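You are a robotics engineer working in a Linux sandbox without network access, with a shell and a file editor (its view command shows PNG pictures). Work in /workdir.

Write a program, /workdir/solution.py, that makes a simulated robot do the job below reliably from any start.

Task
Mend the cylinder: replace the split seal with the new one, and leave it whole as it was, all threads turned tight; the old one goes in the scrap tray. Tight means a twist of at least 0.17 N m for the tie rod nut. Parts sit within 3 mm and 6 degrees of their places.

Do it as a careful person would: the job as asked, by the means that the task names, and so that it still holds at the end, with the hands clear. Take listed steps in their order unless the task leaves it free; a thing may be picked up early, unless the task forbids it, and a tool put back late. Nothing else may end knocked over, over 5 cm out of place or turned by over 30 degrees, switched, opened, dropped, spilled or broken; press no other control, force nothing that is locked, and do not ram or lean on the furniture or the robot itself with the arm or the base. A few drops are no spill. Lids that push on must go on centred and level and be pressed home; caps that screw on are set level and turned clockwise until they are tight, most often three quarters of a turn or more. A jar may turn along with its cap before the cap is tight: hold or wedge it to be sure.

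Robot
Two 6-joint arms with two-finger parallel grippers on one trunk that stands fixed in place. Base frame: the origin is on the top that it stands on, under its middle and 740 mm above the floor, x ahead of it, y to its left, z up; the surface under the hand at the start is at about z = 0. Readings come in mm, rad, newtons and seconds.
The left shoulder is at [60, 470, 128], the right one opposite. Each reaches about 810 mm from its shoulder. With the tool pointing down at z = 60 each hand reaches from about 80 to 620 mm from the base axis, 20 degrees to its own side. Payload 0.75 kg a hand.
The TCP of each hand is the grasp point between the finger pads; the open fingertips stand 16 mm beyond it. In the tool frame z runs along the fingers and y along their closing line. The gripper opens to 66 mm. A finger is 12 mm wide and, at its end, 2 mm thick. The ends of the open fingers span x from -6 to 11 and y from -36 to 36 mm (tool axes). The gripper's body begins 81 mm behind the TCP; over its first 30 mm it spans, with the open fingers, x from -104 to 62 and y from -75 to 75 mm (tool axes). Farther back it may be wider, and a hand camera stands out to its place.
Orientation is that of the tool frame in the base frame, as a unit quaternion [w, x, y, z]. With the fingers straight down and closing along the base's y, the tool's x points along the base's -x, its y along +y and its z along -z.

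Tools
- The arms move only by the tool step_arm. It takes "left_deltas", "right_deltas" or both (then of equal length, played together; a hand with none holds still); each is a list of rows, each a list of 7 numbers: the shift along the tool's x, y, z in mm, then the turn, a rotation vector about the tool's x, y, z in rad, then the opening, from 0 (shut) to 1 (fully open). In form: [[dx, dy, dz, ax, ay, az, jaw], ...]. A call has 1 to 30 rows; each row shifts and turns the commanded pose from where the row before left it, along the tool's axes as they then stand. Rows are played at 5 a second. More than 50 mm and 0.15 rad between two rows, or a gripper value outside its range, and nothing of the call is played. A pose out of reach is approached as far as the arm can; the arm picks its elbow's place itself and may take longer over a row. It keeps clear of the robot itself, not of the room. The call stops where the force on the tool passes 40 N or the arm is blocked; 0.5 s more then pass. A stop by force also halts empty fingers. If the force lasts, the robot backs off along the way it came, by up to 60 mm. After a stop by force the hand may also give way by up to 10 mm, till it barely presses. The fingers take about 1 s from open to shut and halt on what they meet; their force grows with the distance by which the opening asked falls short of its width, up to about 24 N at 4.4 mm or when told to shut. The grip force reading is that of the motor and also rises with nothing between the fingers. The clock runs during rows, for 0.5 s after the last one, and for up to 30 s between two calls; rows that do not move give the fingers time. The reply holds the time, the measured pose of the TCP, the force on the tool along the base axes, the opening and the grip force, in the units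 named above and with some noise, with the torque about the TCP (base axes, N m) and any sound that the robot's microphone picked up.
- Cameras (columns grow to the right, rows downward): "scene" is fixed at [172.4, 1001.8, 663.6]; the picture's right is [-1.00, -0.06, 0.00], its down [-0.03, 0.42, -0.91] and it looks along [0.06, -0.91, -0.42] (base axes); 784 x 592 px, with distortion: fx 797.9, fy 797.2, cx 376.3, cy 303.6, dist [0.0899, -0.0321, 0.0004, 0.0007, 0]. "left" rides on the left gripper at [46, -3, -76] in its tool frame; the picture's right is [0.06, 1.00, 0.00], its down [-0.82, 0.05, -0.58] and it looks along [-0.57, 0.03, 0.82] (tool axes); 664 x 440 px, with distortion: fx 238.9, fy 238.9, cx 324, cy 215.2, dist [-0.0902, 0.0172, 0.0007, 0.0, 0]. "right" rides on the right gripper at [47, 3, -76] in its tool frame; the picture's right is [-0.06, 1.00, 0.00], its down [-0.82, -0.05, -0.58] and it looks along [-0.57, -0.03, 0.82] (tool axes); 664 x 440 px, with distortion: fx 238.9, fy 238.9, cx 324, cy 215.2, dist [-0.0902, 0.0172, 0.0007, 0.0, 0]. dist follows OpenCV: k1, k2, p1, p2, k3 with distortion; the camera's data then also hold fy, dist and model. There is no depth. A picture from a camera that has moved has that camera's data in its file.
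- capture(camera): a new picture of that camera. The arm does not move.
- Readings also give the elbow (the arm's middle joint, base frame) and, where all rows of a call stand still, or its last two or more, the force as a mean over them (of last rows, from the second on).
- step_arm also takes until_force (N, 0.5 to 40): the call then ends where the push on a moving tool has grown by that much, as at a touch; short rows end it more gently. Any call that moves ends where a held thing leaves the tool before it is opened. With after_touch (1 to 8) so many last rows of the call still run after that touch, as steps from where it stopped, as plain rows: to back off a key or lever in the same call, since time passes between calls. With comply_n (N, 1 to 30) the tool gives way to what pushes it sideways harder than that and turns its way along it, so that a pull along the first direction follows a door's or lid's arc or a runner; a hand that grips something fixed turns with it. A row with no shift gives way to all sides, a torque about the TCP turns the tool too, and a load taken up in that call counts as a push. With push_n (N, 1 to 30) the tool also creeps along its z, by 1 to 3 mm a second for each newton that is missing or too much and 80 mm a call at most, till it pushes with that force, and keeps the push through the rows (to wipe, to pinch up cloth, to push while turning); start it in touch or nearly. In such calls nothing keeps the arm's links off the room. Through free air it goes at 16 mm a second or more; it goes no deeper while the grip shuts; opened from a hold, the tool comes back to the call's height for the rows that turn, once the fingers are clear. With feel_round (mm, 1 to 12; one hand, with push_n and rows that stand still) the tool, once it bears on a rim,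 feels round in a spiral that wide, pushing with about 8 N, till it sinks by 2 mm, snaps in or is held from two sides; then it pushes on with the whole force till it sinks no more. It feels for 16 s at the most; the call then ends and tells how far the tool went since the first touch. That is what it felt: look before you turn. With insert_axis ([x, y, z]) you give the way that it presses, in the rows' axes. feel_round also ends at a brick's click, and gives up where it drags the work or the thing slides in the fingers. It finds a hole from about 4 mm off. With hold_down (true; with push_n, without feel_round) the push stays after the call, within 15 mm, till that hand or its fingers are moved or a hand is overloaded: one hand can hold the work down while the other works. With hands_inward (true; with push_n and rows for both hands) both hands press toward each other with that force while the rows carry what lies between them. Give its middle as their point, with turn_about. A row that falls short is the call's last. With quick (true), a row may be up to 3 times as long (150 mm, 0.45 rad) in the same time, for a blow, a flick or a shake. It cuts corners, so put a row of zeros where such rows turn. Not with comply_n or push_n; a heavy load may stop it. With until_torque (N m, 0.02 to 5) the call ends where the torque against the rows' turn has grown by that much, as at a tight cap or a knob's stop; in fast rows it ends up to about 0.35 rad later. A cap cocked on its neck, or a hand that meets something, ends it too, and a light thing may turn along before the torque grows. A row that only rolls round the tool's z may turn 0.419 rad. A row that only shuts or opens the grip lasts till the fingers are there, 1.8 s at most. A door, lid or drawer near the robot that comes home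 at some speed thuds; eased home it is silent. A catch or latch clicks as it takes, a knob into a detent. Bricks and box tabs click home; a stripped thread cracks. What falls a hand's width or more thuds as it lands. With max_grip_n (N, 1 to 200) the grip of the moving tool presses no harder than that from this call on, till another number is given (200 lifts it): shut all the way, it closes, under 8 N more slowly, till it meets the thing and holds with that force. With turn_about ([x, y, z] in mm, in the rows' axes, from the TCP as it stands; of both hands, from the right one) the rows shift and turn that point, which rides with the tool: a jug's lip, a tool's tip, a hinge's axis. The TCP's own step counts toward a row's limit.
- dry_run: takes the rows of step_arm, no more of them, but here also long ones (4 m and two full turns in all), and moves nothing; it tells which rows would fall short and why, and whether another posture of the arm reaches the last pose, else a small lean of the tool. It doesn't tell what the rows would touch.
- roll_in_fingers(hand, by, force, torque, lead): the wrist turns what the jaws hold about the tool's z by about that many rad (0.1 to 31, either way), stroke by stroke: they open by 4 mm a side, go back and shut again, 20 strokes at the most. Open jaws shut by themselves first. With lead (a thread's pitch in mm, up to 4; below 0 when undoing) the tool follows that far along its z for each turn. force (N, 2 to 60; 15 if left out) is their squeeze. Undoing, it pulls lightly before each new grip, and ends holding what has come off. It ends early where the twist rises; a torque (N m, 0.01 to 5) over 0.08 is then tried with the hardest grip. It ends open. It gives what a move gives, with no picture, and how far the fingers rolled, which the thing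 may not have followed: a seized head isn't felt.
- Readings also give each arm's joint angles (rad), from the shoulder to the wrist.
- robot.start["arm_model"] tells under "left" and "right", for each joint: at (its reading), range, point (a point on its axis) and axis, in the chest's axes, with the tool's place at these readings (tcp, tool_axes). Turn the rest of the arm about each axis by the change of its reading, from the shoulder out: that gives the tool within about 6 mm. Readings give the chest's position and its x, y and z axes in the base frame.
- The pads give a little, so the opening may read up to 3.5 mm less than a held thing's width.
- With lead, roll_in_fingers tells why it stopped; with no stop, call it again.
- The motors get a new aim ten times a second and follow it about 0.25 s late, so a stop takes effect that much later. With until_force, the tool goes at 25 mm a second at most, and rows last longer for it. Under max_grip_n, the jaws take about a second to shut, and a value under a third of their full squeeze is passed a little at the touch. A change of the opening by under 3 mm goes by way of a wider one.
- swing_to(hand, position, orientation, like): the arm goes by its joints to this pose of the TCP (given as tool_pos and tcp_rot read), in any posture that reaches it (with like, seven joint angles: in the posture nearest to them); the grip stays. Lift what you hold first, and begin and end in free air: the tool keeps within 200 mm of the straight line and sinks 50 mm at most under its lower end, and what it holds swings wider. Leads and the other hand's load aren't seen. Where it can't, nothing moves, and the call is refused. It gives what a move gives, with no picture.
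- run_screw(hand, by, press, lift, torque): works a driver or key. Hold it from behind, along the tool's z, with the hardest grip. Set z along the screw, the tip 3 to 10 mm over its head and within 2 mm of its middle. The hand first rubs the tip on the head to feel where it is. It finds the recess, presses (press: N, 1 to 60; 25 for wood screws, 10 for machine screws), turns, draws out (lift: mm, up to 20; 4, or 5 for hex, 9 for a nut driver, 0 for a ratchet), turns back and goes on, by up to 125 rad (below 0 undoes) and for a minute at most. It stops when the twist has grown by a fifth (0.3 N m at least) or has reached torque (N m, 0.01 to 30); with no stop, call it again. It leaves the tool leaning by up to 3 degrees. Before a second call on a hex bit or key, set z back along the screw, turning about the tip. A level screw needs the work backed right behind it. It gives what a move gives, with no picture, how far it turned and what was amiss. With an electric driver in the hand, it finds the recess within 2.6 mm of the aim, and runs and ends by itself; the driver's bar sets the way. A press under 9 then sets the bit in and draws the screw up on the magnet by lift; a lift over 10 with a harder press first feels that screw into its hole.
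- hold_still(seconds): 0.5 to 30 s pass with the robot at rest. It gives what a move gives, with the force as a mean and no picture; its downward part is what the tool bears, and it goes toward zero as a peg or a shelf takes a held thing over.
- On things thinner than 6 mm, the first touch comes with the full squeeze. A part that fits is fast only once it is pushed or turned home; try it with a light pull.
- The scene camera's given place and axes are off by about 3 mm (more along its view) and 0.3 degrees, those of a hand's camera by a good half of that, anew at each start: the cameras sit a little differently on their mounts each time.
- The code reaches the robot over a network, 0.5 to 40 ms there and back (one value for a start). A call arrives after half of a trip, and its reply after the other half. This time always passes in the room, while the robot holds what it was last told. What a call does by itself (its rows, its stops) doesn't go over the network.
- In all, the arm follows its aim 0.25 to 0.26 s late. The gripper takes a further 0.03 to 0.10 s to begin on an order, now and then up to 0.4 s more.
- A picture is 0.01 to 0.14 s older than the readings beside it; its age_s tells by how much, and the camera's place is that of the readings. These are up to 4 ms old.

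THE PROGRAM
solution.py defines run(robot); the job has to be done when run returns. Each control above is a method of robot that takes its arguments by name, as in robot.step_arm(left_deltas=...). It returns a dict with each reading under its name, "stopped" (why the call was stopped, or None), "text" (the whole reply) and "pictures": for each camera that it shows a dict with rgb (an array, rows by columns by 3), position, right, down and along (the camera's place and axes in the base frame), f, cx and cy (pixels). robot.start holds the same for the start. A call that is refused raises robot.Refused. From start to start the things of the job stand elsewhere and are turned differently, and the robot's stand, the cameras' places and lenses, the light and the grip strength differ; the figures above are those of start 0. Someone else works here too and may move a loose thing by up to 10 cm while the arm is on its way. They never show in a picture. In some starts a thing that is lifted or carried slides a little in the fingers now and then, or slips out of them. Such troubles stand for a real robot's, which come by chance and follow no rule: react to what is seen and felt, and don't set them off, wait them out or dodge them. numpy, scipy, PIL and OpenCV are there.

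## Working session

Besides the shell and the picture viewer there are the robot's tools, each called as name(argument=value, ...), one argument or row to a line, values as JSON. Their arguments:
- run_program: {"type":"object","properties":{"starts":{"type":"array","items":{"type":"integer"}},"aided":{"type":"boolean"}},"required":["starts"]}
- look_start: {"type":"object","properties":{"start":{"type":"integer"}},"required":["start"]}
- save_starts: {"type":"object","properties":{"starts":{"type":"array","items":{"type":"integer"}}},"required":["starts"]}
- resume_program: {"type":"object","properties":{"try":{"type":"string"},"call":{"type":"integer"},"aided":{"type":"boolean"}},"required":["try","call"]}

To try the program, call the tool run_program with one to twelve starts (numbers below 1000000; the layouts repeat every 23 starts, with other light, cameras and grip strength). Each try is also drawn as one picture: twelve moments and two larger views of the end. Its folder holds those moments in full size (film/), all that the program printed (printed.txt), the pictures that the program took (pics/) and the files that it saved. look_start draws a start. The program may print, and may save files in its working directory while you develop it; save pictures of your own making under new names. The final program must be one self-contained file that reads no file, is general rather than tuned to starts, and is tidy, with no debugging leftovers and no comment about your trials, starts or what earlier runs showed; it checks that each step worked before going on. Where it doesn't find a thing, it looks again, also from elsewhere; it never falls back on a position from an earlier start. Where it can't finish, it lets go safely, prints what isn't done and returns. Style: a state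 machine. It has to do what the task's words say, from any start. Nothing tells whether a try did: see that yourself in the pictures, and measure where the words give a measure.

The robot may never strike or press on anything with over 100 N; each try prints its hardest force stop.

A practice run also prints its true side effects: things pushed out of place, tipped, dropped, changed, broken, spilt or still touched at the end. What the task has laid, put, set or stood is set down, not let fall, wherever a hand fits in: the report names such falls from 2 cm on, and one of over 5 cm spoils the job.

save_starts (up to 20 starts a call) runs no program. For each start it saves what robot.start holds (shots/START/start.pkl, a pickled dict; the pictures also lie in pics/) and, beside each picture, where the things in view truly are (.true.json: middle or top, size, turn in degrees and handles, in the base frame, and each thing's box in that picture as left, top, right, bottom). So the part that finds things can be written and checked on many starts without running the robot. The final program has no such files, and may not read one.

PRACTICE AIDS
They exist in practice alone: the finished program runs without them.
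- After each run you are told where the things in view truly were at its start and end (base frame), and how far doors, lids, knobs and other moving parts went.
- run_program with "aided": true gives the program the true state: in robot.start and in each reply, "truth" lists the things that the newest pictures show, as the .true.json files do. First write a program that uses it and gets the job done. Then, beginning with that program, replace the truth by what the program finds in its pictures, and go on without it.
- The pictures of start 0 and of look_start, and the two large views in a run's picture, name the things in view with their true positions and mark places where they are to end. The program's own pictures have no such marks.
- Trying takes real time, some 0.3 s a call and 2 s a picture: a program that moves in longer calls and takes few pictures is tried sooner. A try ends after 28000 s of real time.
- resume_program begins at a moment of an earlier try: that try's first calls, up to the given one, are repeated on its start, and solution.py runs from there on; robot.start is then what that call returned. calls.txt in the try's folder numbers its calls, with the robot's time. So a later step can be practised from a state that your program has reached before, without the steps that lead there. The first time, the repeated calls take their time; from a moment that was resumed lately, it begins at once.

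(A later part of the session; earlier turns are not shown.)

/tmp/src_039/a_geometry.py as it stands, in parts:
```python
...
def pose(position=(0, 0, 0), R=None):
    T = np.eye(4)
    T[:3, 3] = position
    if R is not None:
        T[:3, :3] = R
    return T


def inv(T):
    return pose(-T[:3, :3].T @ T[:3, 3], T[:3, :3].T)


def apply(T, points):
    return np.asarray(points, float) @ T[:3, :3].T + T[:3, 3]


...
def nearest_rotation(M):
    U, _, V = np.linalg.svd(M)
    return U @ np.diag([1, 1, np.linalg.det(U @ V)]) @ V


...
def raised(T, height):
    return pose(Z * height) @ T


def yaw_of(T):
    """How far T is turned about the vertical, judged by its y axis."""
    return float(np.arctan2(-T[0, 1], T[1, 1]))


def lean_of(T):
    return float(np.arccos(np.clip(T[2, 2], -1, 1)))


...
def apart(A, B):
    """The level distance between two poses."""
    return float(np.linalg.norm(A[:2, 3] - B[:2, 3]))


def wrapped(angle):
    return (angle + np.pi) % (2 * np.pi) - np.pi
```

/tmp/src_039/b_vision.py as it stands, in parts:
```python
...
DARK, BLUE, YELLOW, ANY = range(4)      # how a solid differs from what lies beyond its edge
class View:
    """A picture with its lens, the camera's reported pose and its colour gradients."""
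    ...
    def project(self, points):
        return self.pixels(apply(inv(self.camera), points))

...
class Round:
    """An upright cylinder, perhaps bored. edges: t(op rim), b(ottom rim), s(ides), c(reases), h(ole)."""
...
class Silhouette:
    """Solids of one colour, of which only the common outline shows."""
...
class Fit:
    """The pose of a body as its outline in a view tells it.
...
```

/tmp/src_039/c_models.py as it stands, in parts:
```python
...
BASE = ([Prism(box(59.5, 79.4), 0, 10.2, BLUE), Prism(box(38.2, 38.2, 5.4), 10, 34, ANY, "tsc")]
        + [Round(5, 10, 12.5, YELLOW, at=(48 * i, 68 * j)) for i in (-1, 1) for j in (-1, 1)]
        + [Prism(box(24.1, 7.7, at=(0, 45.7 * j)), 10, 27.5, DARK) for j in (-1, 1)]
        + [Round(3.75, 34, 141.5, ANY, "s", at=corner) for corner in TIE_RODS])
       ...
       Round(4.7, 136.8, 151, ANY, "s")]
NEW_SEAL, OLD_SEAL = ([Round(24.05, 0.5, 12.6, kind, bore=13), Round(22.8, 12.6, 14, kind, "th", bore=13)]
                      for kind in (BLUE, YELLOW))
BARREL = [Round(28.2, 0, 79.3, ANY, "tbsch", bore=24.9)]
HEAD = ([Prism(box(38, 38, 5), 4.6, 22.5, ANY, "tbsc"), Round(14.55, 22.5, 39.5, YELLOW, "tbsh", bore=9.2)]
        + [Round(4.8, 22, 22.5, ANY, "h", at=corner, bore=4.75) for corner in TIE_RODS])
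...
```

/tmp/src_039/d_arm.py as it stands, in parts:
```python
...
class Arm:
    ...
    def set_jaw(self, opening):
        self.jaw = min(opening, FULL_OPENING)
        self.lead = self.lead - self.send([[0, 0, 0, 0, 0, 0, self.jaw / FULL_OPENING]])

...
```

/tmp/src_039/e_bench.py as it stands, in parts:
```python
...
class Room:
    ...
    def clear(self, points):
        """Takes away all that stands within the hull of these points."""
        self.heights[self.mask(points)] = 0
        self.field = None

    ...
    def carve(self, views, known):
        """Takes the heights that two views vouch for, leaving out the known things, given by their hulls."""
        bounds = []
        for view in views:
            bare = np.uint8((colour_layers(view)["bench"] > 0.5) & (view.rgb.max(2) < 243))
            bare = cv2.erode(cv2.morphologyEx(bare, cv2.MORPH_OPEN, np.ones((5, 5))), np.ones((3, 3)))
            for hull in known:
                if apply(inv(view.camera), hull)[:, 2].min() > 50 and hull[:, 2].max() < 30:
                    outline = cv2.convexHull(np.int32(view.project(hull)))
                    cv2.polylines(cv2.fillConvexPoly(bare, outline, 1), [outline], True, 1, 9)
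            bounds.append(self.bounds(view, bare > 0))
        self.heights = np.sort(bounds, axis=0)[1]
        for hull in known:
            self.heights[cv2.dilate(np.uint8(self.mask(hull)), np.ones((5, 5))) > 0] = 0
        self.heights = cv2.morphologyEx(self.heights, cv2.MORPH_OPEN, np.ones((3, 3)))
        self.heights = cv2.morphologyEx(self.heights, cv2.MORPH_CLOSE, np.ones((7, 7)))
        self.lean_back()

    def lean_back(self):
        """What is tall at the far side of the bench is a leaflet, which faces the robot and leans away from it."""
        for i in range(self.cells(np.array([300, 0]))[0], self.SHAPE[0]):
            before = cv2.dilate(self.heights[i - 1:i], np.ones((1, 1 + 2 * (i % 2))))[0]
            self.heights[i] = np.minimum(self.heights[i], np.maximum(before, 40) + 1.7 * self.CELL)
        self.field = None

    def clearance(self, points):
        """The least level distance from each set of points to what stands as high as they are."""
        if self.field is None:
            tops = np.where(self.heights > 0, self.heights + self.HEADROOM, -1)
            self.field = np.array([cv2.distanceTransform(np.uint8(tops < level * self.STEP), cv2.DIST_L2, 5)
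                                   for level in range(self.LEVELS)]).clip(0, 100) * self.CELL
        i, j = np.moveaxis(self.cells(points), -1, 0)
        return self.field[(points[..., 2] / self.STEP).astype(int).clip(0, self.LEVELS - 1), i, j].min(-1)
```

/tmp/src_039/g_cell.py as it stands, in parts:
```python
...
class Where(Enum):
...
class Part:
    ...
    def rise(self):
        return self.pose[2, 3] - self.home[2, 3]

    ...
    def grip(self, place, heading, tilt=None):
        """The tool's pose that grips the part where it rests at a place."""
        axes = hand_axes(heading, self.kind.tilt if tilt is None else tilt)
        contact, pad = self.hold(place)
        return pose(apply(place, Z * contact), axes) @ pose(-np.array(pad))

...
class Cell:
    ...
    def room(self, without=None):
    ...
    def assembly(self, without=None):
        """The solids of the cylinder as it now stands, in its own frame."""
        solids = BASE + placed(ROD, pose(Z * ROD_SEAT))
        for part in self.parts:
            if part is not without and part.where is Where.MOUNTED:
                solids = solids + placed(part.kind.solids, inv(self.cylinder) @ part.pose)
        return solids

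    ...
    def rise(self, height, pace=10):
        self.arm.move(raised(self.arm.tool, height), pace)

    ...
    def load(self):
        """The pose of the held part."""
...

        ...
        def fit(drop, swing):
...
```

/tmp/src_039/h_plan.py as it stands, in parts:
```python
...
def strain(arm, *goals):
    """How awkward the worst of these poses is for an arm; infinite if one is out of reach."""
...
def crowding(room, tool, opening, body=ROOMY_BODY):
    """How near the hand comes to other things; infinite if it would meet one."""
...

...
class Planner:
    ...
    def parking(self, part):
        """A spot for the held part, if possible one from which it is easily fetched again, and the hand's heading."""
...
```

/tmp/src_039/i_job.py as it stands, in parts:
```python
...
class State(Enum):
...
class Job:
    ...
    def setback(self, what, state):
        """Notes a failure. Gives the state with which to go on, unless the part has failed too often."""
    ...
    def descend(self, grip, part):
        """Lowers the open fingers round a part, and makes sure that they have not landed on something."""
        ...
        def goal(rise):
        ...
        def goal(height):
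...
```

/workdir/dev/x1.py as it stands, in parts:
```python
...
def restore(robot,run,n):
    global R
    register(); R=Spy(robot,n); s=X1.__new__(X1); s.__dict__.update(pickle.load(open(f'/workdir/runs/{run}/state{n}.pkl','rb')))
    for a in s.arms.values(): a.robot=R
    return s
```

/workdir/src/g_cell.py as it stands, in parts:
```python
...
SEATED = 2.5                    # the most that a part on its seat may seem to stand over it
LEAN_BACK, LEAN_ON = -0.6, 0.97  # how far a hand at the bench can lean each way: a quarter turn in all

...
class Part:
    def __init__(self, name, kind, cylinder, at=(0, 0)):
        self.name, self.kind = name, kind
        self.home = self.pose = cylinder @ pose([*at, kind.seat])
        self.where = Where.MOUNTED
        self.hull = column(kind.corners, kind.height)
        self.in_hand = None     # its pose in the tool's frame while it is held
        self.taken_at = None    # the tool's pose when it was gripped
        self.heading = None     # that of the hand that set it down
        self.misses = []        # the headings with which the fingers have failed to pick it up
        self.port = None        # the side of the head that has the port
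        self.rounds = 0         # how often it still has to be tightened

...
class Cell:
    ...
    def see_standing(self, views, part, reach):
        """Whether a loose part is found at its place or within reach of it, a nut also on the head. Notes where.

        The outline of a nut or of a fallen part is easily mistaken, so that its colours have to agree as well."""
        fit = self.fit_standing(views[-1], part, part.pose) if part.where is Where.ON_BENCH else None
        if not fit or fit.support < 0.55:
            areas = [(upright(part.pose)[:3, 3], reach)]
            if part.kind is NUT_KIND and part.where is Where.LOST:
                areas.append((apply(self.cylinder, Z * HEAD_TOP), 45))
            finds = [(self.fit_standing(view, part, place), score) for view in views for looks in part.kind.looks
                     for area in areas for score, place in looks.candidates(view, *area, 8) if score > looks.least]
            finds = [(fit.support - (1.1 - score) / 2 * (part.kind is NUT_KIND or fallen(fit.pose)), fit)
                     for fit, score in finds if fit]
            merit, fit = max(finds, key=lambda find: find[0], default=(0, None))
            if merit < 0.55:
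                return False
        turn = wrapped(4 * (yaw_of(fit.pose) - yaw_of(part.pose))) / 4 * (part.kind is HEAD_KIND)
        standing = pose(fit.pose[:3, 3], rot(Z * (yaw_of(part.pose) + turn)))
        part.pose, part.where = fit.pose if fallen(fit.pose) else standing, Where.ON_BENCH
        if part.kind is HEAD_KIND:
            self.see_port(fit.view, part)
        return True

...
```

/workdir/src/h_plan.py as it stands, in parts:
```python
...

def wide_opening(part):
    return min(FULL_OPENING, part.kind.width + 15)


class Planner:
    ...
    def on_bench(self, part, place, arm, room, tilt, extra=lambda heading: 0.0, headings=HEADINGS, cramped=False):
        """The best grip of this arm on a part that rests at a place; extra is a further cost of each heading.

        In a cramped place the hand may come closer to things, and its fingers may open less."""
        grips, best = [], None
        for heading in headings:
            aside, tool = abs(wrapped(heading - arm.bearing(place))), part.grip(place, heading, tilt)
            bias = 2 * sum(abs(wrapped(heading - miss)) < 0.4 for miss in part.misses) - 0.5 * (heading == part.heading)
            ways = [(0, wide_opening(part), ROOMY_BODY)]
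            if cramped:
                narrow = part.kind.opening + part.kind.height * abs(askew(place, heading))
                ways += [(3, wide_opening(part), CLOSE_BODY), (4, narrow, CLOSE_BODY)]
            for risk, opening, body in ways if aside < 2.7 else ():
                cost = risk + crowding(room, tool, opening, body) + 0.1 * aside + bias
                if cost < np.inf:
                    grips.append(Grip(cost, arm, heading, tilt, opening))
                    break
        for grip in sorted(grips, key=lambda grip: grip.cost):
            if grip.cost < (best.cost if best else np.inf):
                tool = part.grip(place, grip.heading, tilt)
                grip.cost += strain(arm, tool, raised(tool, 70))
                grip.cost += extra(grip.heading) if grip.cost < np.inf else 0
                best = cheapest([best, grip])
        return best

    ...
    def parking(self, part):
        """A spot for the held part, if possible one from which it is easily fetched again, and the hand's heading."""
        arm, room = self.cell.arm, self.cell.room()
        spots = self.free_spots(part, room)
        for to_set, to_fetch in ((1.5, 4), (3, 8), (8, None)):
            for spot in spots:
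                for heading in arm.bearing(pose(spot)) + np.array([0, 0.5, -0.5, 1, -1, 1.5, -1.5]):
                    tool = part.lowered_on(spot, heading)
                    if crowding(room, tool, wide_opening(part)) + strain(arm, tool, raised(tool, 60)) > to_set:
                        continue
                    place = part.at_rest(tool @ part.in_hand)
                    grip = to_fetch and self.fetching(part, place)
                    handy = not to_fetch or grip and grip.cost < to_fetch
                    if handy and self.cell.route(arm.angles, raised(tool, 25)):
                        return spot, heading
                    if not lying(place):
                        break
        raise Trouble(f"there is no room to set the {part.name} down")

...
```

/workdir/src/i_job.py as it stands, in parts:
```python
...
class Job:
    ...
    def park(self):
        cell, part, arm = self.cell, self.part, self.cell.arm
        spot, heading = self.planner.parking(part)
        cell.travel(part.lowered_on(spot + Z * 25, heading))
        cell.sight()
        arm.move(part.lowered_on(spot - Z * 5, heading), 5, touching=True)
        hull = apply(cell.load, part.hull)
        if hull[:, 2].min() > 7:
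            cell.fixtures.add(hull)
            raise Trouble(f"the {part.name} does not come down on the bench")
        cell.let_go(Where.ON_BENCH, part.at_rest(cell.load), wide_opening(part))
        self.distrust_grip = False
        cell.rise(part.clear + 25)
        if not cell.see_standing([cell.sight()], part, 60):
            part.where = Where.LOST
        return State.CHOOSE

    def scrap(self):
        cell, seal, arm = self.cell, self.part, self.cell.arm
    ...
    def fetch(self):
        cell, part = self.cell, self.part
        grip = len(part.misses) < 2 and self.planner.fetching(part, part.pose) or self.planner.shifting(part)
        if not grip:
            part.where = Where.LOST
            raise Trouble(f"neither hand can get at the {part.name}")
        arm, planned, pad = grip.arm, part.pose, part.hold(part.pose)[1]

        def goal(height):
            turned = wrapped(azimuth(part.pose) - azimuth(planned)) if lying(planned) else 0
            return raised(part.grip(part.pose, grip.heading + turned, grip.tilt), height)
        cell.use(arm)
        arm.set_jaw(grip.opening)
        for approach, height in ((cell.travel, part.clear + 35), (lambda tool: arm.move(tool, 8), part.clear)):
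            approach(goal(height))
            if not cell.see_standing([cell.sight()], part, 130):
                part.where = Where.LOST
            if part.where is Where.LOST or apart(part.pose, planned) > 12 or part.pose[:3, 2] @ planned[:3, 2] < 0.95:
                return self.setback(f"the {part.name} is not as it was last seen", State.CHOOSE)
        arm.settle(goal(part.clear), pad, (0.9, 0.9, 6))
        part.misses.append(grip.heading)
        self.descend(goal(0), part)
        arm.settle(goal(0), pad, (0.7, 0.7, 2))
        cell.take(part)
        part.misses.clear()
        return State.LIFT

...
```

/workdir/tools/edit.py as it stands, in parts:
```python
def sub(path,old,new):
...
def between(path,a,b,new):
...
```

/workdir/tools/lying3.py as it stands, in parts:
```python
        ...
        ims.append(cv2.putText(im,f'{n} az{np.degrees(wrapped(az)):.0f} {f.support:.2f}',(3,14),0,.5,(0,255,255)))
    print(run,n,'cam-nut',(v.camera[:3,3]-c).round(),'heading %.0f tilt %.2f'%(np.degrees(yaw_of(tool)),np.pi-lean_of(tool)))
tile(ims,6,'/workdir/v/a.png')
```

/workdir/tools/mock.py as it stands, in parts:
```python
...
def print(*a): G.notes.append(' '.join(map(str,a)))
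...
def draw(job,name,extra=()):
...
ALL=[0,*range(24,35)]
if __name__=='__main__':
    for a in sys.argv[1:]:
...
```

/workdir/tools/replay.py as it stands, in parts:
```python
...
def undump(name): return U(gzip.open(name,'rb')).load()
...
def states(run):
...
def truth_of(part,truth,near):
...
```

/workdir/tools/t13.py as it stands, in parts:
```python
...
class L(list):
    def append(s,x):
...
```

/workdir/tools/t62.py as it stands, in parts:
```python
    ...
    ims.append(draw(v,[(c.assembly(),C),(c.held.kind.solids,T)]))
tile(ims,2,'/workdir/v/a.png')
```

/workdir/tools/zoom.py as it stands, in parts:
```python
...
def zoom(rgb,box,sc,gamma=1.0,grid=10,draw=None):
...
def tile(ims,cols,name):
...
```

```bash
cd /workdir; cat tools/vis.py; cat > tools/pics.py <<'E'
"""Pictures of a clean run: list tool poses (args: run first last) or tile (args: run -s scale n...)."""
from vis import *
import json,glob
def pic(run,n):
    f=glob.glob(f'/workdir/runs/{run}/pics/{int(n):03d}_*.json')[-1]; p=json.load(open(f)); p['rgb']=cv2.imread(f[:-4]+'png')[...,::-1].copy(); return p,f.split('_')[-1][:-5]
MOUNT=pose([47,0,-76],nearest_rotation(np.array([[0,1,0],[-.82,0,-.58],[-.57,0,.82]]).T))
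if __name__=='__main__':
    run=sys.argv[1]
    if sys.argv[2]=='-s':
        ims=[cv2.putText(zoom(pic(run,a)[0]['rgb'],(0,0,664,440),float(sys.argv[3]),.7,0),a,(5,15),0,.5,(0,255,255)) for a in sys.argv[4:]]
        tile(ims,2 if len(ims)<5 else 3,'/workdir/v/a.png')
    else:
        for f in sorted(glob.glob(f'/workdir/runs/{run}/pics/*.json')):
            n=int(f.split('/')[-1].split('_')[0])
            if int(sys.argv[2])<=n<=int(sys.argv[3]):
                p,side=pic(run,n); T=View(p).reported@inv(MOUNT); print(n,side,T[:3,3].round(),'heading %.0f tilt %.2f'%(np.degrees(yaw_of(T)),np.pi-lean_of(T)))
E
cd tools; python3 pics.py 039_start19 340 400; python3 pics.py 039_start20 340 420; cd ..; grep -n -B8 -A12 "Setback" runs/040_start19/log.txt | sed -E 's/( [0-9]{1,3}){12,}/ .../' | cut -c1-220; grep -n -A22 "FETCH new seal" runs/040_start20/log.txt | grep -v settle | sed -E 's/( [0-9]{1,3}){12,}/ .../' | cut -c1-200
```

```text
import sys,pickle,glob,os
sys.path.insert(0,'/workdir/tools')
for f in sorted(glob.glob('/workdir/src/*.py')): exec(open(f).read())
from zoom import *
np.set_printoptions(suppress=True,linewidth=200,precision=2)
340 right [238. -98.  84.] heading -49 tilt 0.95
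343 right [237. -98.  65.] heading -49 tilt 0.96
347 right [236. -98.  75.] heading -49 tilt 0.97
349 right [236. -97. 129.] heading -48 tilt 1.02
351 right [238. -98. 201.] heading -48 tilt 1.02
353 right [ 237. -334.   70.] heading -50 tilt 0.57
359 right [ 234. -329.   76.] heading -50 tilt 0.58
362 right [ 284. -211.   70.] heading -95 tilt 0.23
364 right [ 281. -211.   41.] heading -96 tilt 0.21
367 right [ 242. -250.  273.] heading 46 tilt 0.01
370 right [ 287. -211.   73.] heading -96 tilt 0.22
372 right [ 281. -210.   43.] heading -96 tilt 0.21
376 right [ 242. -251.  270.] heading 45 tilt 0.01
379 right [ 285. -210.   74.] heading -96 tilt 0.22
381 right [ 281. -211.   43.] heading -96 tilt 0.21
384 right [ 241. -251.  272.] heading 45 tilt 0.01
387 right [ 287. -211.   74.] heading -95 tilt 0.22
390 right [ 281. -210.   44.] heading -96 tilt 0.22
393 right [ 240. -251.  270.] heading 45 tilt 0.01
396 right [ 286. -210.   74.] heading -96 tilt 0.23
398 right [ 282. -211.   44.] heading -97 tilt 0.22
344 right [231. -94.  64.] heading -49 tilt 0.92
348 right [231. -94.  78.] heading -49 tilt 0.92
350 right [231. -93. 129.] heading -48 tilt 1.04
352 right [233. -93. 204.] heading -48 tilt 1.04
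354 right [ 205. -268.   73.] heading -36 tilt 0.55
360 right [ 208. -268.   76.] heading -37 tilt 0.55
364 right [ 79. -77.  77.] heading 173 tilt 0.40
366 right [ 81. -78.  42.] heading 172 tilt 0.39
374 right [ 82. -77.  63.] heading 172 tilt 0.40
379 right [ 416. -554.   46.] heading -50 tilt 0.39
384 right [ 420. -557.   65.] heading -50 tilt 0.39
388 right [ 424. -573.   79.] heading 69 tilt 0.97
396 right [ 424. -568.   75.] heading 69 tilt 0.97
403 right [ 424. -568.   76.] heading 69 tilt 0.97
410 right [ 424. -568.   75.] heading 70 tilt 0.96
417 right [ 424. -569.   75.] heading 70 tilt 0.96
181-  sight 327 r 0.00/0 fix [0. 0. 0. 0. 0. 0.] at [ 243.8 -330.5   84.4]
182-  in tray True 0.66/129 [([246.0, -333.0], [4.0, 18.0], -91.0, 0)] [([239.0, -328.0], [0.0, 22.0], -158.0, 0)]
183-== FETCH new seal call 327 t 542.3 cpu 28
184-  travel r 328 329 [ 284.5 -210.8   73.3] heading -90 q [0.76, -0.0, 2.14, 0.23, 0.87, 2.24] miss [-1.1 -0.2 -1.6]
185-  sight 330 r 0.87/231 fix [-0.5  0.1 -1.2  0.4  0.2  0. ] at [ 282.9 -210.9   70.4]
186-  standing new seal True 48 48 61 60 52 57 57 59 62 0.58/212 [ 284.9 -204.4    5.1    0.2    0. ] [([285.0, -207.0], [0.0, 14.0], -66.0, 0)] None
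187-  sight 332 r 0.72/220 fix [ 0.3  0.6 -0.   0.   0.1  0.1] at [ 284.5 -209.7   43.7]
188-  standing new seal False ....49/251 [ 284.9 -204.4    5.1    0.2    0. ] [([285.0, -207.0], [0.0, 14.0], -66.0, 0)] None
189:   PRINT Setback: the new seal is not as it was last seen.
190-   FAILED -> CHOOSE
191-== SEARCH new seal call 332 t 550.6 cpu 30
192-  travel r 332 333 [ 246.6 -250.6  270. ] heading 50 q [0.87, -0.23, 1.68, 0.01, 1.7, 0.03] miss [-0.8  0.3  0.3]
193-  sight 335 r 0.84/297 fix [-0.1  0.1 -0.1 -0.1 -0.  -0. ] at [ 245.7 -250.5  271.9]
194-  mounted new seal ....08/39 False rise -44.9 [   1.3    1.4    7.1   18.9    7.8 -133.9] [([285.0, -207.0], [0.0, 14.0], -66.0, 0)] [([243.0, -100.0], [22.0, 174.0], -90.0, 0)]
195-  standing new seal True 0.80/85 [ 285.9 -205.7    0.     0.2    0. ] [([285.0, -207.0], [0.0, 14.0], -66.0, 0)] None
196-== FETCH new seal call 335 t 559.1 cpu 30
197-  travel r 336 337 [ 285.9 -210.9   73.2] heading -90 q [0.76, -0.0, 2.14, 0.22, 0.87, 2.25] miss [-0.2  1.4  0.9]
198-  sight 338 r 0.87/236 fix [-0.3 -0.  -0.9  0.4  0.2  0. ] at [ 285.5 -209.5   73.2]
199-  standing new seal True 48 48 64 59 48 56 59 57 59 0.59/208 [ 283.2 -205.6    4.2    0.2    0. ] [([285.0, -207.0], [0.0, 14.0], -66.0, 0)] None
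200-  sight 340 r 0.74/235 fix [ 0.2  0.6 -0.1  0.1  0.1  0.1] at [ 283.5 -209.6   42.7]
201-  standing new seal True 52 52 47 46 46 47 48 55 54 0.48/252 [ 286.  -204.4    4.6    0.2    0. ] [([285.0, -207.0], [0.0, 14.0], -66.0, 0)] None
183:== FETCH new seal call 322 t 532.1 cpu 27
184-  travel r 323 325 [ 85.6 -83.3  74.4] heading -180 q [1.32, 0.25, 1.82, 0.44, 1.16, -1.94] miss [-1.  -0.9 -0.5]
185-  sight 326 r 0.00/0 fix [0. 0. 0. 0. 0. 0.] at [ 84.6 -84.3  73.9]
186-  standing new seal True 0.68/222 [ 85.  -83.6   1.5  -0.3   0. ] [([85.0, -84.0], [0.0, 14.0], -135.0, 0)] None
187-  sight 328 r 0.00/0 fix [0. 0. 0. 0. 0. 0.] at [ 87.4 -82.6  40.6]
188-  standing new seal True 0.82/244 [ 84.9 -83.7   0.8  -0.3   0. ] [([85.0, -84.0], [0.0, 14.0], -135.0, 0)] None
190-  move 330 z 23.1 miss [-2.4  1.3 -0.3  0.2  0.1  0.3] F [1.  1.6 5. ]
192-  take 334 47.7 28.8 [ 2.9  0.  11.5]
193-== LIFT new seal call 334 t 554.2 cpu 28
194-  sight 336 r 0.82/190 0.00/0 fix [0. 0. 0. 0. 0. 0.] at [ 88.1 -84.5  59.5] load [ 85.7 -84.5  36.3  -0.5   0.7] slid [-0.3 -0.2  0.6 -0.1  0.2  0.2] [([86.0, -85.0], [36.0, 50.0], -135.0, 1)]
195-== PARK new seal call 336 t 555.9 cpu 28
196-  travel r 336 338 [ 416.1 -558.7   48.3] heading 43 q [-0.46, 0.12, 2.14, 0.57, 0.78, -1.51] miss [-0.7  3.4 -3.5]
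197-  sight 339 r 0.86/191 0.00/0 fix [0. 0. 0. 0. 0. 0.] at [ 415.4 -555.4   44.8] load [ 417.2 -553.4   21.5 -137.5    1.6] slid [-0.   0.1  0.2  0.1 -0.9 -0.1] [([419.0, -552.0], [21.0, 36.0], 88.0
198-  move 340 z 18.4 miss [ 1.2  2.2  4.5  0.3 -0.4 -0.1] F [-3.7 -0.8 15.1]
199-  sight 344 r 0.00/0 fix [0. 0. 0. 0. 0. 0.] at [ 415.9 -555.5   60.9]
200-  standing new seal True 0.81/237 [ 418.7 -555.4    1.5 -137.5    0. ] [([421.0, -554.0], [0.0, 14.0], 88.0, 0)] None
201:== FETCH new seal call 344 t 573.6 cpu 29
202-  travel r 345 346 [ 413.3 -560.5   73.2] heading 43 q [-0.74, 0.17, 2.25, 1.22, 1.05, -2.25] miss [-1.6  2.1  0.9]
203-  sight 347 r 30 28 28 28 29 30 0.30/76 fix [0. 0. 0. 0. 0. 0.] at [ 411.8 -558.4   74.1]
204-  standing new seal True 0.83/189 [ 418.1 -555.9    0.8 -137.5    0. ] [([421.0, -554.0], [0.0, 14.0], 88.0, 0)] None
205-  sight 349 r 0.06/36 fix [0. 0. 0. 0. 0. 0.] at [ 413.4 -561.7   38. ]
206-  standing new seal True 0.74/210 [ 418.9 -555.2   -0.1 -137.5    0. ] [([421.0, -554.0], [0.0, 14.0], 88.0, 0)] None
208-  move 351 z 19.6 miss [-0.1  1.5 -2.   0.3 -0.1 -0. ] F [-1.6  0.9  4. ]
210-  take 356 47.7 29.0 [ 3.7 -0.  10.6]
211-== LIFT new seal call 356 t 587.3 cpu 30
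212-  sight 358 r 90 4 4 4 4 4 4 0.04/49 fix [0. 0. 0. 0. 0. 0.] at [ 413.5 -559.8   59.2] load [ 419.1 -554.2   38.9 -137.7    0.5] slid [-0.7  0.2  1.2 -0.  -0.   0.3] [([421.0, -554.0], [39.0, 53.0
213-== FIT new seal call 358 t 589.3 cpu 30
214-  travel r 358 360 [237.3 -94.4 212.2] heading -45 q [1.46, 0.51, 1.21, -0.76, 1.99, 2.16] miss [-1.7  0.9 -7.6]
215-  sight 361 r 0.94/174 0.79/75 fix [ 0.2  0.2  0.1  0.  -0.  -0. ] at [235.8 -93.3 204.7] load [241.4 -99.4 184.5 134.1   1.3] slid [ 0.3 -0.3 -0.2  0.   0.1 -0.1] [([241.0, -99.0], [184.0, 199.0]
216-  sight 363 r 0.90/174 0.80/93 fix [-0.1 -0.1 -0.   0.   0.1 -0. ] at [238.4 -93.8 196.8] load [243.6 -99.6 176.6 133.8   0.4] slid [ 0.  -0.1 -0.1 -0.   0.   0.1] [([243.0, -99.0], [176.0, 191.0]
218-  move 366 z 182.3 miss [ 0.5 -0.7  2.   0.4 -0.2 -0.2] F [2.  2.5 3.7]
219-  move 367 z 140.3 miss [-0.6 -0.4  0.4  0.3 -0.2  0.1] F [0.6 2.5 4.2]
220-  sight 368 r 0.91/117 0.82/306 fix [-0.   0.2 -0.1 -0.1 -0.1 -0. ] at [237.1 -94.5 140.7] load [ 242.9 -100.6  120.3  134.     0.4] slid [-0.3  0.   0.6  0.  -0.2 -0.1] [([242.0, -100.0], [120.0,
222-  move 369 z 122.4 miss [ 1.2 -1.  -1.7 -0.4 -0.1 -0.3] F [-0.1  0.3  4.3]
223-  move 370 z 91.4 miss [ 0.6  0.3  0.3 -0.1 -0.2 -0.1] F [0.3 1.9 4.2]
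```

```bash
cd /workdir/tools; python3 - <<'E'
from pics import *
ims=[cv2.putText(zoom(pic(r,a)[0]['rgb'],(0,0,664,440),1,.7,0),str(a),(5,15),0,.5,(0,255,255)) for r,a in (('039_start19',362),('039_start19',364),('039_start20',384),('039_start20',388))]
tile(ims,2,'/workdir/v/a.png')
E
```

```text
(no output)
```

View /workdir/v/a.png

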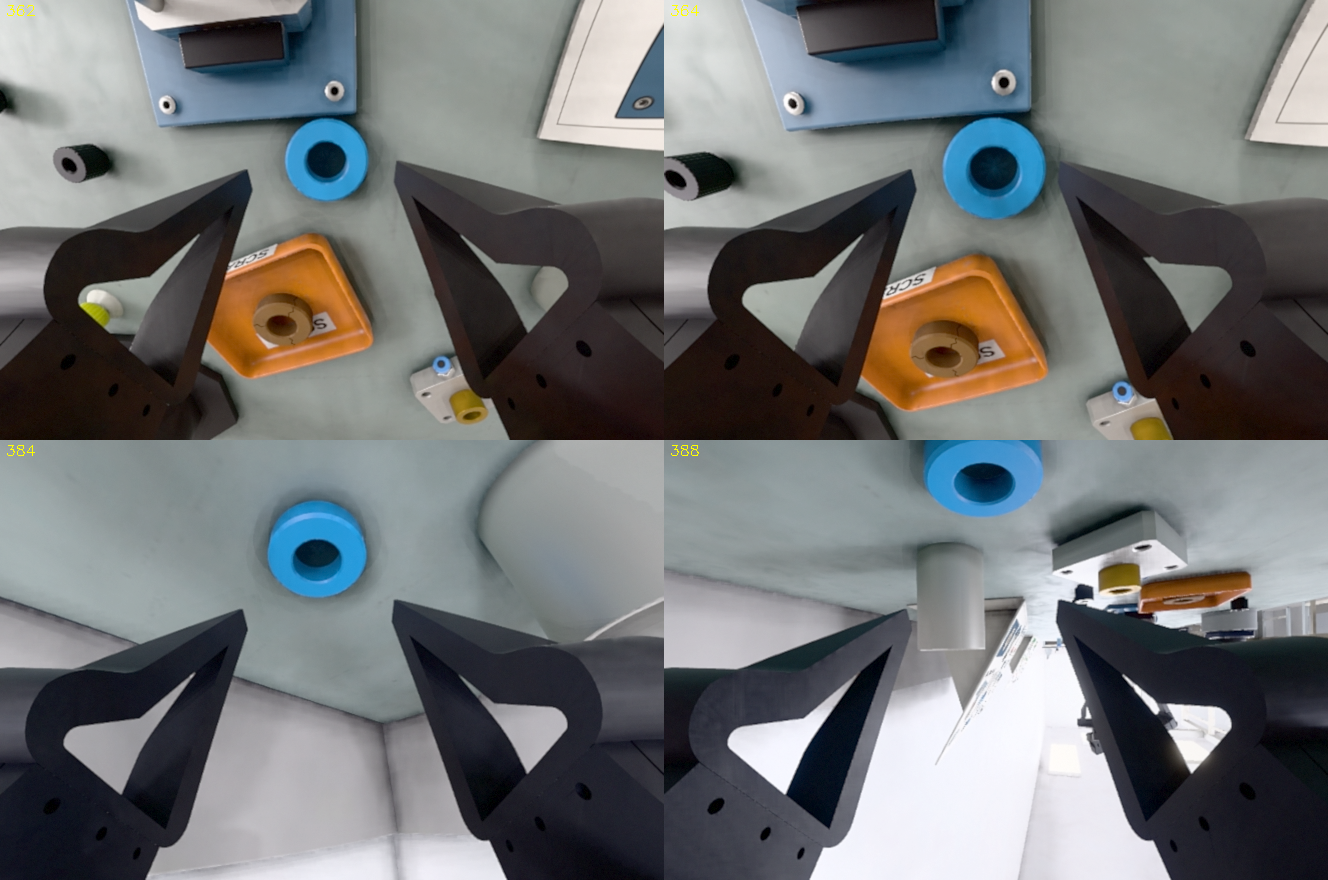

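```bash
cd /workdir/tools; cat > maps.py <<'E'
from replay import *
def first_state(run):
    n=sorted(int(f.split('state')[-1][:-4]) for f in glob.glob(f'/workdir/runs/{run}/state*.pkl'))[1]
    return undump(f'/workdir/runs/{run}/state{n}.pkl')[0]
def drawmap(r,name):
    im=cv2.applyColorMap(np.uint8(np.sqrt(r.heights/450)*255),cv2.COLORMAP_JET); im[r.heights==0]=255
    return cv2.putText(im[::-1,::-1].copy(),name,(5,15),0,.5,(255,255,255))
if __name__=='__main__':
    tile([drawmap(first_state(r).cell.room(),r) for r in sys.argv[1:]],3,'/workdir/v/a.png')
E
python3 maps.py 040_start19 040_start20 038_start230 038_start231 038_start233 038_start234 038_start237 038_start240 038_start241
```

```text
(no output)
```

View /workdir/v/a.png

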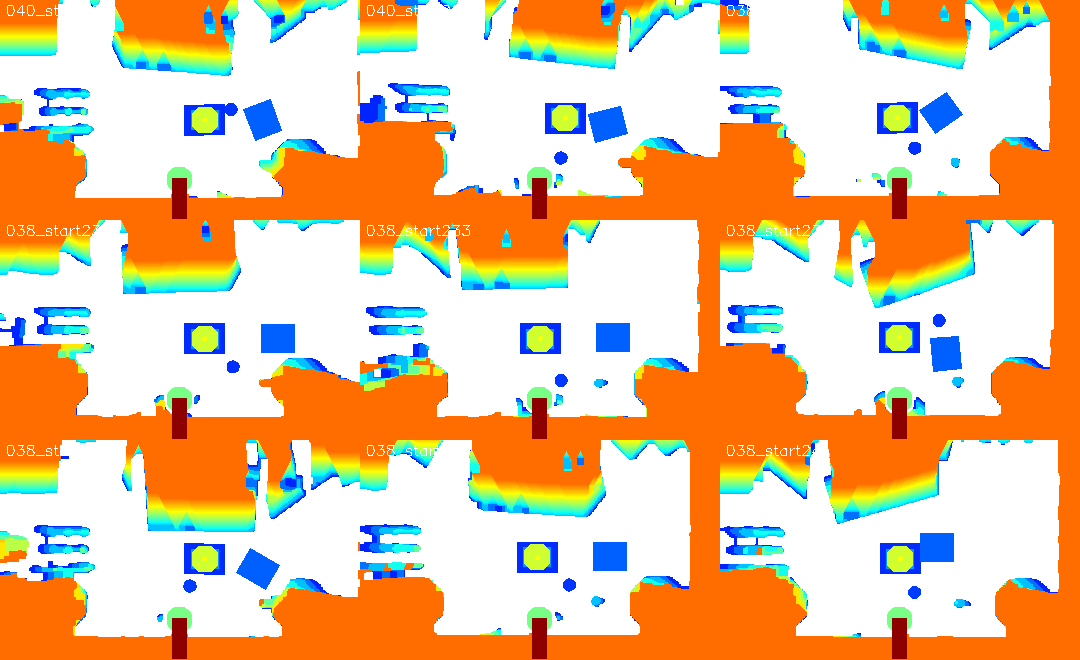

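```bash
cd /workdir/tools; python3 - <<'E'
from edit import *
e='/workdir/src/e_bench.py'; c='/workdir/src/c_models.py'
sub(e,'''        self.lean_back()

''','''        self.lean_back()
        self.wall_in()

''')
sub(e,'''    def clearance(self, points):''','''    def wall_in(self):
        """Stands walls where the bench ends to the left and right, and ahead; at the latest where the map ends."""
        beyond = (self.heights >= self.UNSEEN).all(0)
        beyond[[0, -1]] = True
        self.heights[:, beyond] = self.heights[-1] = self.LEVELS * self.STEP
        self.field = None

    def clearance(self, points):''')
between(c,'NEW_SEAL, OLD_SEAL = (','BARREL = [','''NEW_SEAL, OLD_SEAL = (
    [Silhouette([Round(24.05, 0.5, 12.6, kind, bore=13), Round(22.8, 12.6, 14, kind, "t", bore=13)]),
     Round(22.8, 12.6, 14, kind, "h", bore=13)] for kind in (BLUE, YELLOW))
''')
sub(g,"# the headings with which the fingers have failed to pick it up","# the headings with which the hand has failed to pick it up or set it down")
sub(g,'''        turn = wrapped(4 * (yaw_of(fit.pose)''','''        if apart(fit.pose, part.pose) > MOVED:
            part.misses.clear()
        turn = wrapped(4 * (yaw_of(fit.pose)''')
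sub(g,'''LEAN_BACK, LEAN_ON = ''','''MOVED = 12.0                    # the most that a part on the bench may seem to have moved if it has not
LEAN_BACK, LEAN_ON = ''')
sub(j,'''        arm.set_jaw(grip.opening)
        for approach''','''        arm.set_jaw(grip.opening)
        part.misses.append(grip.heading)
        for approach''')
sub(j,'''        part.misses.append(grip.heading)
        self.descend(goal(0), part)''','''        self.descend(goal(0), part)''')
sub(j,'''                part.where = Where.LOST
            if part.where is Where.LOST or apart(part.pose, planned) > 12 or part.pose[:3, 2] @ planned[:3, 2] < 0.95:
''','''                part.where = Where.LOST
                return self.setback(f"the {part.name} is not seen where it was", State.CHOOSE)
            if apart(part.pose, planned) > MOVED or part.pose[:3, 2] @ planned[:3, 2] < 0.95:
''')
sub(j,'''        spot, heading = self.planner.parking(part)
''','''        spot, heading = self.planner.parking(part)
        part.misses.append(heading)
''')
sub(j,'''        self.distrust_grip = False
        cell.rise(part.clear + 25)''','''        self.distrust_grip = False
        part.misses.clear()
        cell.rise(part.clear + 25)''')
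sub(h,'''                    if crowding(room, tool, wide_opening(part)) + strain(arm, tool, raised(tool, 60)) > to_set:
''','''                    cost = crowding(room, tool, wide_opening(part)) + strain(arm, tool, raised(tool, 60))
                    if cost + distrust(part, heading) > to_set:
''')
sub(h,'''            bias = 2 * sum(abs(wrapped(heading - miss)) < 0.4 for miss in part.misses) - 0.5 * (heading == part.heading)
''','''            bias = distrust(part, heading) - 0.5 * (heading == part.heading)
''')
sub(h,'''def wide_opening(part):''','''def distrust(part, heading):
    """The cost of a heading like those that have failed with this part."""
    return 2 * sum(abs(wrapped(heading - miss)) < 0.4 for miss in part.misses)


def wide_opening(part):''')
E
cat > sealreg.py <<'E'
"""Old and new seal model on saved views: support and miss against the truth."""
from replay import *
OLD={k:[Round(24.05,0.5,12.6,c,bore=13),Round(22.8,12.6,14,c,"th",bore=13)] for k,c in (('new seal',BLUE),('split seal',YELLOW))}
NEW={'new seal':NEW_SEAL,'split seal':OLD_SEAL}
res={}
for run in sys.argv[1:]:
    for (name,n0),n in states(run):
        if name not in ('FETCH','PARK','FIT','LIFT','SCRAP','SEARCH'): continue
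        job,_=undump(f'/workdir/runs/{run}/state{n0}.pkl') if globals().get('last')!=(run,n0) else (job,0); last=(run,n0); c=job.cell; p=job.part
        if 'seal' not in p.name: continue
        v,tool,C,parts,truth=load(run,n); where,T=[(w,T) for nm,w,T in parts if nm==p.name][0]
        tr=truth_of(p,truth,T[:3,3]); 
        if where not in ('HELD','ON_BENCH','MOUNTED') or not tr: continue
        others=[(c.assembly(p),c.cylinder)]; row=[]
        for M in (OLD,NEW):
            f=Fit(v,M[p.name],T,{'ON_BENCH':[5,5,2.5,.015,.015,.001],'HELD':[2,2,3,.04,.04,.03],'MOUNTED':[1,1,3,.02,.02,.03]}[where],others,search=14 if where=='ON_BENCH' else 6)
            e=apply(f.pose,Z*7)+c.shift-np.array(tr['centre']); row+=[f.support,f.count,np.hypot(*e[:2]),e[2],np.degrees(lean_of(f.pose))-tr['tilt']]
        res.setdefault((p.name,where),[]).append(row)
        if min(row[0],row[5])<.62: print(run,n,name,p.name,where,np.round(row,2).tolist())
for k,r in res.items():
    r=np.array(r); print(k,len(r),'\n mean',r.mean(0).round(2),'\n sd  ',r.std(0).round(2),'\n min ',r.min(0).round(2),'\n max ',r.max(0).round(2))
E
(python3 sealreg.py 040_start19 040_start20 038_start23{0,1,2,3,4} > /tmp/s1.txt 2>&1 & python3 sealreg.py 038_start23{5,6,7,8,9} 038_start24{0,1} > /tmp/s2.txt 2>&1; wait); cat /tmp/s1.txt /tmp/s2.txt
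```

```text
040_start19 316 LIFT split seal HELD [0.58, 115.0, 2.81, 1.11, 2.45, 0.58, 115.0, 2.81, 1.11, 2.45]
040_start19 318 LIFT split seal HELD [0.61, 115.0, 2.7, 0.89, -3.41, 0.61, 115.0, 2.7, 0.89, -3.41]
040_start19 322 SCRAP split seal HELD [0.31, 93.0, 3.4, -0.39, 7.82, 0.3, 71.0, 3.42, -0.41, 7.84]
040_start19 330 FETCH new seal ON_BENCH [0.48, 226.0, 1.4, 2.52, 0.18, 0.56, 162.0, 1.39, 2.07, 0.24]
040_start19 332 FETCH new seal ON_BENCH [0.53, 264.0, 1.67, 2.47, 0.06, 0.62, 205.0, 1.7, 1.97, 0.17]
040_start19 338 FETCH new seal ON_BENCH [0.48, 220.0, 1.57, 2.3, 0.14, 0.59, 160.0, 1.57, 1.94, 0.18]
040_start19 340 FETCH new seal ON_BENCH [0.56, 267.0, 1.74, 2.53, 0.11, 0.61, 205.0, 1.77, 1.79, 0.27]
040_start19 358 PARK new seal ON_BENCH [0.6, 230.0, 1.54, 2.04, 0.55, 0.67, 183.0, 1.54, 1.47, 0.61]
040_start20 315 LIFT split seal HELD [0.57, 176.0, 1.9, 0.17, 1.97, 0.57, 176.0, 1.9, 0.17, 1.97]
040_start20 317 SCRAP split seal HELD [0.28, 76.0, 0.41, -3.2, 7.51, 0.28, 76.0, 0.41, -3.2, 7.51]
038_start230 310 SCRAP split seal HELD [0.55, 177.0, 0.52, -0.63, 5.64, 0.55, 177.0, 0.52, -0.63, 5.64]
038_start231 309 LIFT split seal HELD [0.42, 73.0, 0.87, -1.09, 7.6, 0.42, 73.0, 0.87, -1.09, 7.6]
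038_start232 304 SCRAP split seal HELD [0.21, 73.0, 2.64, -0.91, 8.84, 0.21, 73.0, 2.64, -0.91, 8.84]
038_start233 334 SCRAP split seal HELD [0.24, 67.0, 2.35, 3.6, 6.97, 0.22, 67.0, 2.38, 3.56, 7.0]
038_start234 314 LIFT split seal HELD [0.45, 121.0, 1.82, 1.56, 0.01, 0.45, 121.0, 1.82, 1.56, 0.01]
038_start234 316 LIFT split seal HELD [0.52, 117.0, 2.63, 0.85, 1.52, 0.52, 117.0, 2.63, 0.85, 1.52]
038_start234 320 SCRAP split seal HELD [0.55, 175.0, 1.68, -0.44, -0.29, 0.55, 175.0, 1.68, -0.44, -0.29]
('split seal', 'HELD') 28 
 mean [  0.61 129.57   1.98  -0.2    2.02   0.61 128.79   1.98  -0.2    2.02] 
 sd   [ 0.18 35.17  0.88  1.42  3.4   0.19 36.21  0.88  1.41  3.4 ] 
 min  [ 0.21 67.    0.41 -4.23 -3.41  0.21 67.    0.41 -4.23 -3.41] 
 max  [  0.9  177.     3.4    3.6    8.84   0.9  177.     3.42   3.56   8.84]
('new seal', 'ON_BENCH') 22 
 mean [  0.75 215.32   1.64   0.96   0.29   0.78 197.95   1.63   0.83   0.31] 
 sd   [ 0.13 21.46  0.79  0.94  0.24  0.11 17.28  0.79  0.77  0.23] 
 min  [  0.48 189.     0.3   -0.8    0.02   0.56 160.     0.3   -0.8    0.01] 
 max  [  0.89 267.     3.47   2.53   0.81   0.92 232.     3.43   2.07   0.79]
('new seal', 'HELD') 46 
 mean [  0.86 150.5    1.22   0.01   0.41   0.86 149.5    1.22   0.     0.41] 
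 sd   [ 0.08 34.44  0.66  0.72  1.48  0.08 32.36  0.66  0.71  1.48] 
 min  [  0.68 103.     0.12  -3.64  -2.16   0.68 103.     0.12  -3.64  -1.93] 
 max  [  0.97 231.     2.83   1.74   9.03   0.97 209.     2.83   1.61   9.03]
('new seal', 'MOUNTED') 7 
 mean [  0.79 152.57   0.36   0.16   0.64   0.79 152.57   0.36   0.16   0.64] 
 sd   [0.04 3.66 0.21 0.07 0.12 0.04 3.66 0.21 0.07 0.12] 
 min  [  0.73 146.     0.03   0.1    0.54   0.73 146.     0.03   0.1    0.54] 
 max  [  0.85 157.     0.64   0.29   0.9    0.85 157.     0.64   0.29   0.9 ]
038_start235 340 SCRAP split seal HELD [0.6, 172.0, 1.68, 0.56, 0.32, 0.6, 172.0, 1.68, 0.56, 0.32]
038_start235 348 FETCH new seal ON_BENCH [0.61, 218.0, 0.66, 1.69, 0.98, 0.64, 188.0, 0.74, 1.28, 0.97]
038_start236 317 LIFT split seal HELD [0.62, 175.0, 1.01, -0.86, 7.17, 0.62, 175.0, 1.01, -0.86, 7.17]
038_start237 308 SCRAP split seal HELD [0.48, 177.0, 3.9, 0.06, 3.66, 0.48, 177.0, 3.9, 0.06, 3.66]
038_start238 302 LIFT split seal HELD [0.61, 122.0, 2.39, 0.12, 2.06, 0.61, 122.0, 2.39, 0.12, 2.06]
038_start238 306 LIFT split seal HELD [0.59, 175.0, 2.89, 0.5, 1.78, 0.59, 175.0, 2.89, 0.5, 1.78]
038_start238 308 SCRAP split seal HELD [0.55, 177.0, 0.68, -1.68, 6.84, 0.55, 177.0, 0.68, -1.68, 6.84]
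038_start239 312 LIFT split seal HELD [0.47, 172.0, 0.83, -0.1, 1.77, 0.47, 172.0, 0.83, -0.1, 1.77]
038_start239 315 SCRAP split seal HELD [0.58, 172.0, 0.25, 0.69, -0.68, 0.58, 172.0, 0.25, 0.69, -0.68]
038_start240 355 LIFT split seal HELD [0.58, 115.0, 2.62, 1.88, 3.5, 0.58, 115.0, 2.62, 1.88, 3.5]
038_start240 357 LIFT split seal HELD [0.5, 111.0, 1.72, 1.59, -2.71, 0.5, 111.0, 1.72, 1.59, -2.71]
038_start240 362 SCRAP split seal HELD [0.31, 68.0, 2.74, 2.31, 5.2, 0.31, 68.0, 2.75, 2.27, 5.25]
038_start240 429 FIT new seal HELD [0.61, 134.0, 8.66, -3.03, -6.78, 0.61, 134.0, 8.66, -3.03, -6.78]
038_start240 438 FIT new seal HELD [0.41, 126.0, 5.54, -2.71, -15.16, 0.41, 126.0, 5.54, -2.71, -15.16]
038_start240 441 LIFT new seal HELD [0.51, 134.0, 10.65, -5.66, -9.65, 0.51, 134.0, 10.65, -5.66, -9.65]
038_start240 443 LIFT new seal HELD [0.59, 143.0, 12.45, -4.91, -11.12, 0.59, 143.0, 12.45, -4.91, -11.12]
038_start240 445 LIFT new seal HELD [0.43, 92.0, 9.11, -4.91, -11.28, 0.43, 92.0, 9.11, -4.91, -11.28]
038_start240 447 PARK new seal HELD [0.6, 194.0, 7.29, -5.01, -2.88, 0.6, 194.0, 7.29, -5.01, -2.88]
038_start241 330 SCRAP split seal HELD [0.32, 73.0, 0.86, -3.78, 7.45, 0.32, 73.0, 0.86, -3.78, 7.45]
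('split seal', 'HELD') 28 
 mean [  0.63 139.39   2.01  -0.18   2.18   0.63 139.39   2.01  -0.18   2.18] 
 sd   [ 0.13 32.41  1.07  1.27  3.45  0.13 32.41  1.07  1.27  3.45] 
 min  [ 0.31 68.    0.25 -3.78 -5.52  0.31 68.    0.25 -3.78 -5.52] 
 max  [  0.87 179.     3.9    2.31   7.75   0.87 179.     3.9    2.27   7.75]
('new seal', 'ON_BENCH') 26 
 mean [  0.79 212.35   1.41   1.04   0.58   0.82 201.08   1.41   0.98   0.57] 
 sd   [ 0.09 19.09  0.78  1.26  0.4   0.08 14.64  0.77  1.2   0.4 ] 
 min  [  0.61 185.     0.12  -1.04   0.04   0.64 178.     0.12  -1.04   0.04] 
 max  [  0.93 256.     2.68   3.25   1.5    0.96 231.     2.64   3.05   1.49]
('new seal', 'HELD') 64 
 mean [  0.81 149.67   2.38  -0.39  -0.99   0.81 149.16   2.38  -0.4   -0.99] 
 sd   [ 0.12 35.48  2.73  1.65  3.48  0.12 34.46  2.73  1.65  3.48] 
 min  [  0.41  92.     0.25  -5.66 -15.16   0.41  92.     0.25  -5.66 -15.16] 
 max  [  0.98 224.    12.45   2.05   6.72   0.98 216.    12.45   2.05   6.72]
('new seal', 'MOUNTED') 7 
 mean [  0.79 151.71   0.56   0.17   0.78   0.79 151.71   0.56   0.17   0.78] 
 sd   [0.05 2.6  0.18 0.09 0.15 0.05 2.6  0.18 0.09 0.15] 
 min  [  0.72 148.     0.35   0.07   0.55   0.72 148.     0.35   0.07   0.55] 
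 max  [  0.86 155.     0.8    0.31   1.05   0.86 155.     0.8    0.31   1.05]
```

```bash
cd /workdir/tools; cat zoom.py | head -30; cat > /tmp/d2.py <<'E'
import sys; sys.path.insert(0,'/workdir/tools')
from replay import *
ims=[]
for run,n in (('040_start19',332),('040_start19',358),('040_start20',328),('038_start240',429),('038_start240',443),('040_start20',349)):
    v,tool,C,parts,truth=load(run,n); T=[T for nm,w,T in parts if nm=='new seal'][0]
    f=Fit(v,NEW_SEAL,T,[5,5,2.5,.015,.015,.001],[(BASE,C)],search=14); u,w=v.project(apply(f.pose,Z*7)[None])[0].astype(int)
    u=np.clip(u,70,594); w=np.clip(w,70,370)
    ims.append(draw(v,[(NEW_SEAL,f.pose)],(u-70,w-70,u+70,w+70),3,.7)); print(run,n,f.support,f.pose[:3,3])
tile(ims,3,'/workdir/v/a.png')
E
python3 /tmp/d2.py
```

```text
import cv2, numpy as np
def zoom(rgb,box,sc,gamma=1.0,grid=10,draw=None):
    l,t,r,b=box
    im=(255*(rgb[t:b,l:r]/255.)**gamma).astype(np.uint8)
    im=cv2.resize(im,None,fx=sc,fy=sc,interpolation=cv2.INTER_CUBIC)[:,:,::-1].copy()
    f=lambda u,v:(int(round(((u-l)+.5)*sc-.5)),int(round(((v-t)+.5)*sc-.5)))
    if grid:
        for u in range((l//grid+1)*grid,r,grid):
            cv2.line(im,f(u,t),f(u,t+1.5),(0,255,255),1)
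            if u%(2*grid)==0: cv2.putText(im,str(u),(f(u,t)[0]-12,22),0,.4,(0,255,255))
            for v in range((t//grid+1)*grid,b,grid): cv2.circle(im,f(u,v),1,(0,255,255),-1)
        for v in range((t//grid+1)*grid,b,grid):
            if v%(2*grid)==0: cv2.putText(im,str(v),(0,f(l,v)[1]+4),0,.4,(0,255,255))
    for pts,col in (draw or []):
        for u,v in pts:
            if np.isfinite(u+v) and abs(u)<5000 and abs(v)<5000: cv2.circle(im,f(u,v),1,col,-1)
    return im
def tile(ims,cols,name):
    h=max(i.shape[0] for i in ims); w=max(i.shape[1] for i in ims)
    M=np.zeros((h*((len(ims)+cols-1)//cols),w*cols,3),np.uint8)
    for k,i in enumerate(ims): M[(k//cols)*h:(k//cols)*h+i.shape[0],(k%cols)*w:(k%cols)*w+i.shape[1]]=i
    cv2.imwrite(name,M)
040_start19 332 0.624390243902439 [ 280.23 -206.25    1.97]
040_start19 358 0.6666666666666666 [119.55  26.58   1.47]
040_start20 328 0.8620689655172413 [ 86.98 -86.47   0.81]
038_start240 429 0.6180555555555556 [247.35   9.12  66.94]
038_start240 443 0.5870967741935483 [247.62   9.09 113.06]
040_start20 349 0.7428571428571429 [ 420.93 -557.97   -0.06]
```

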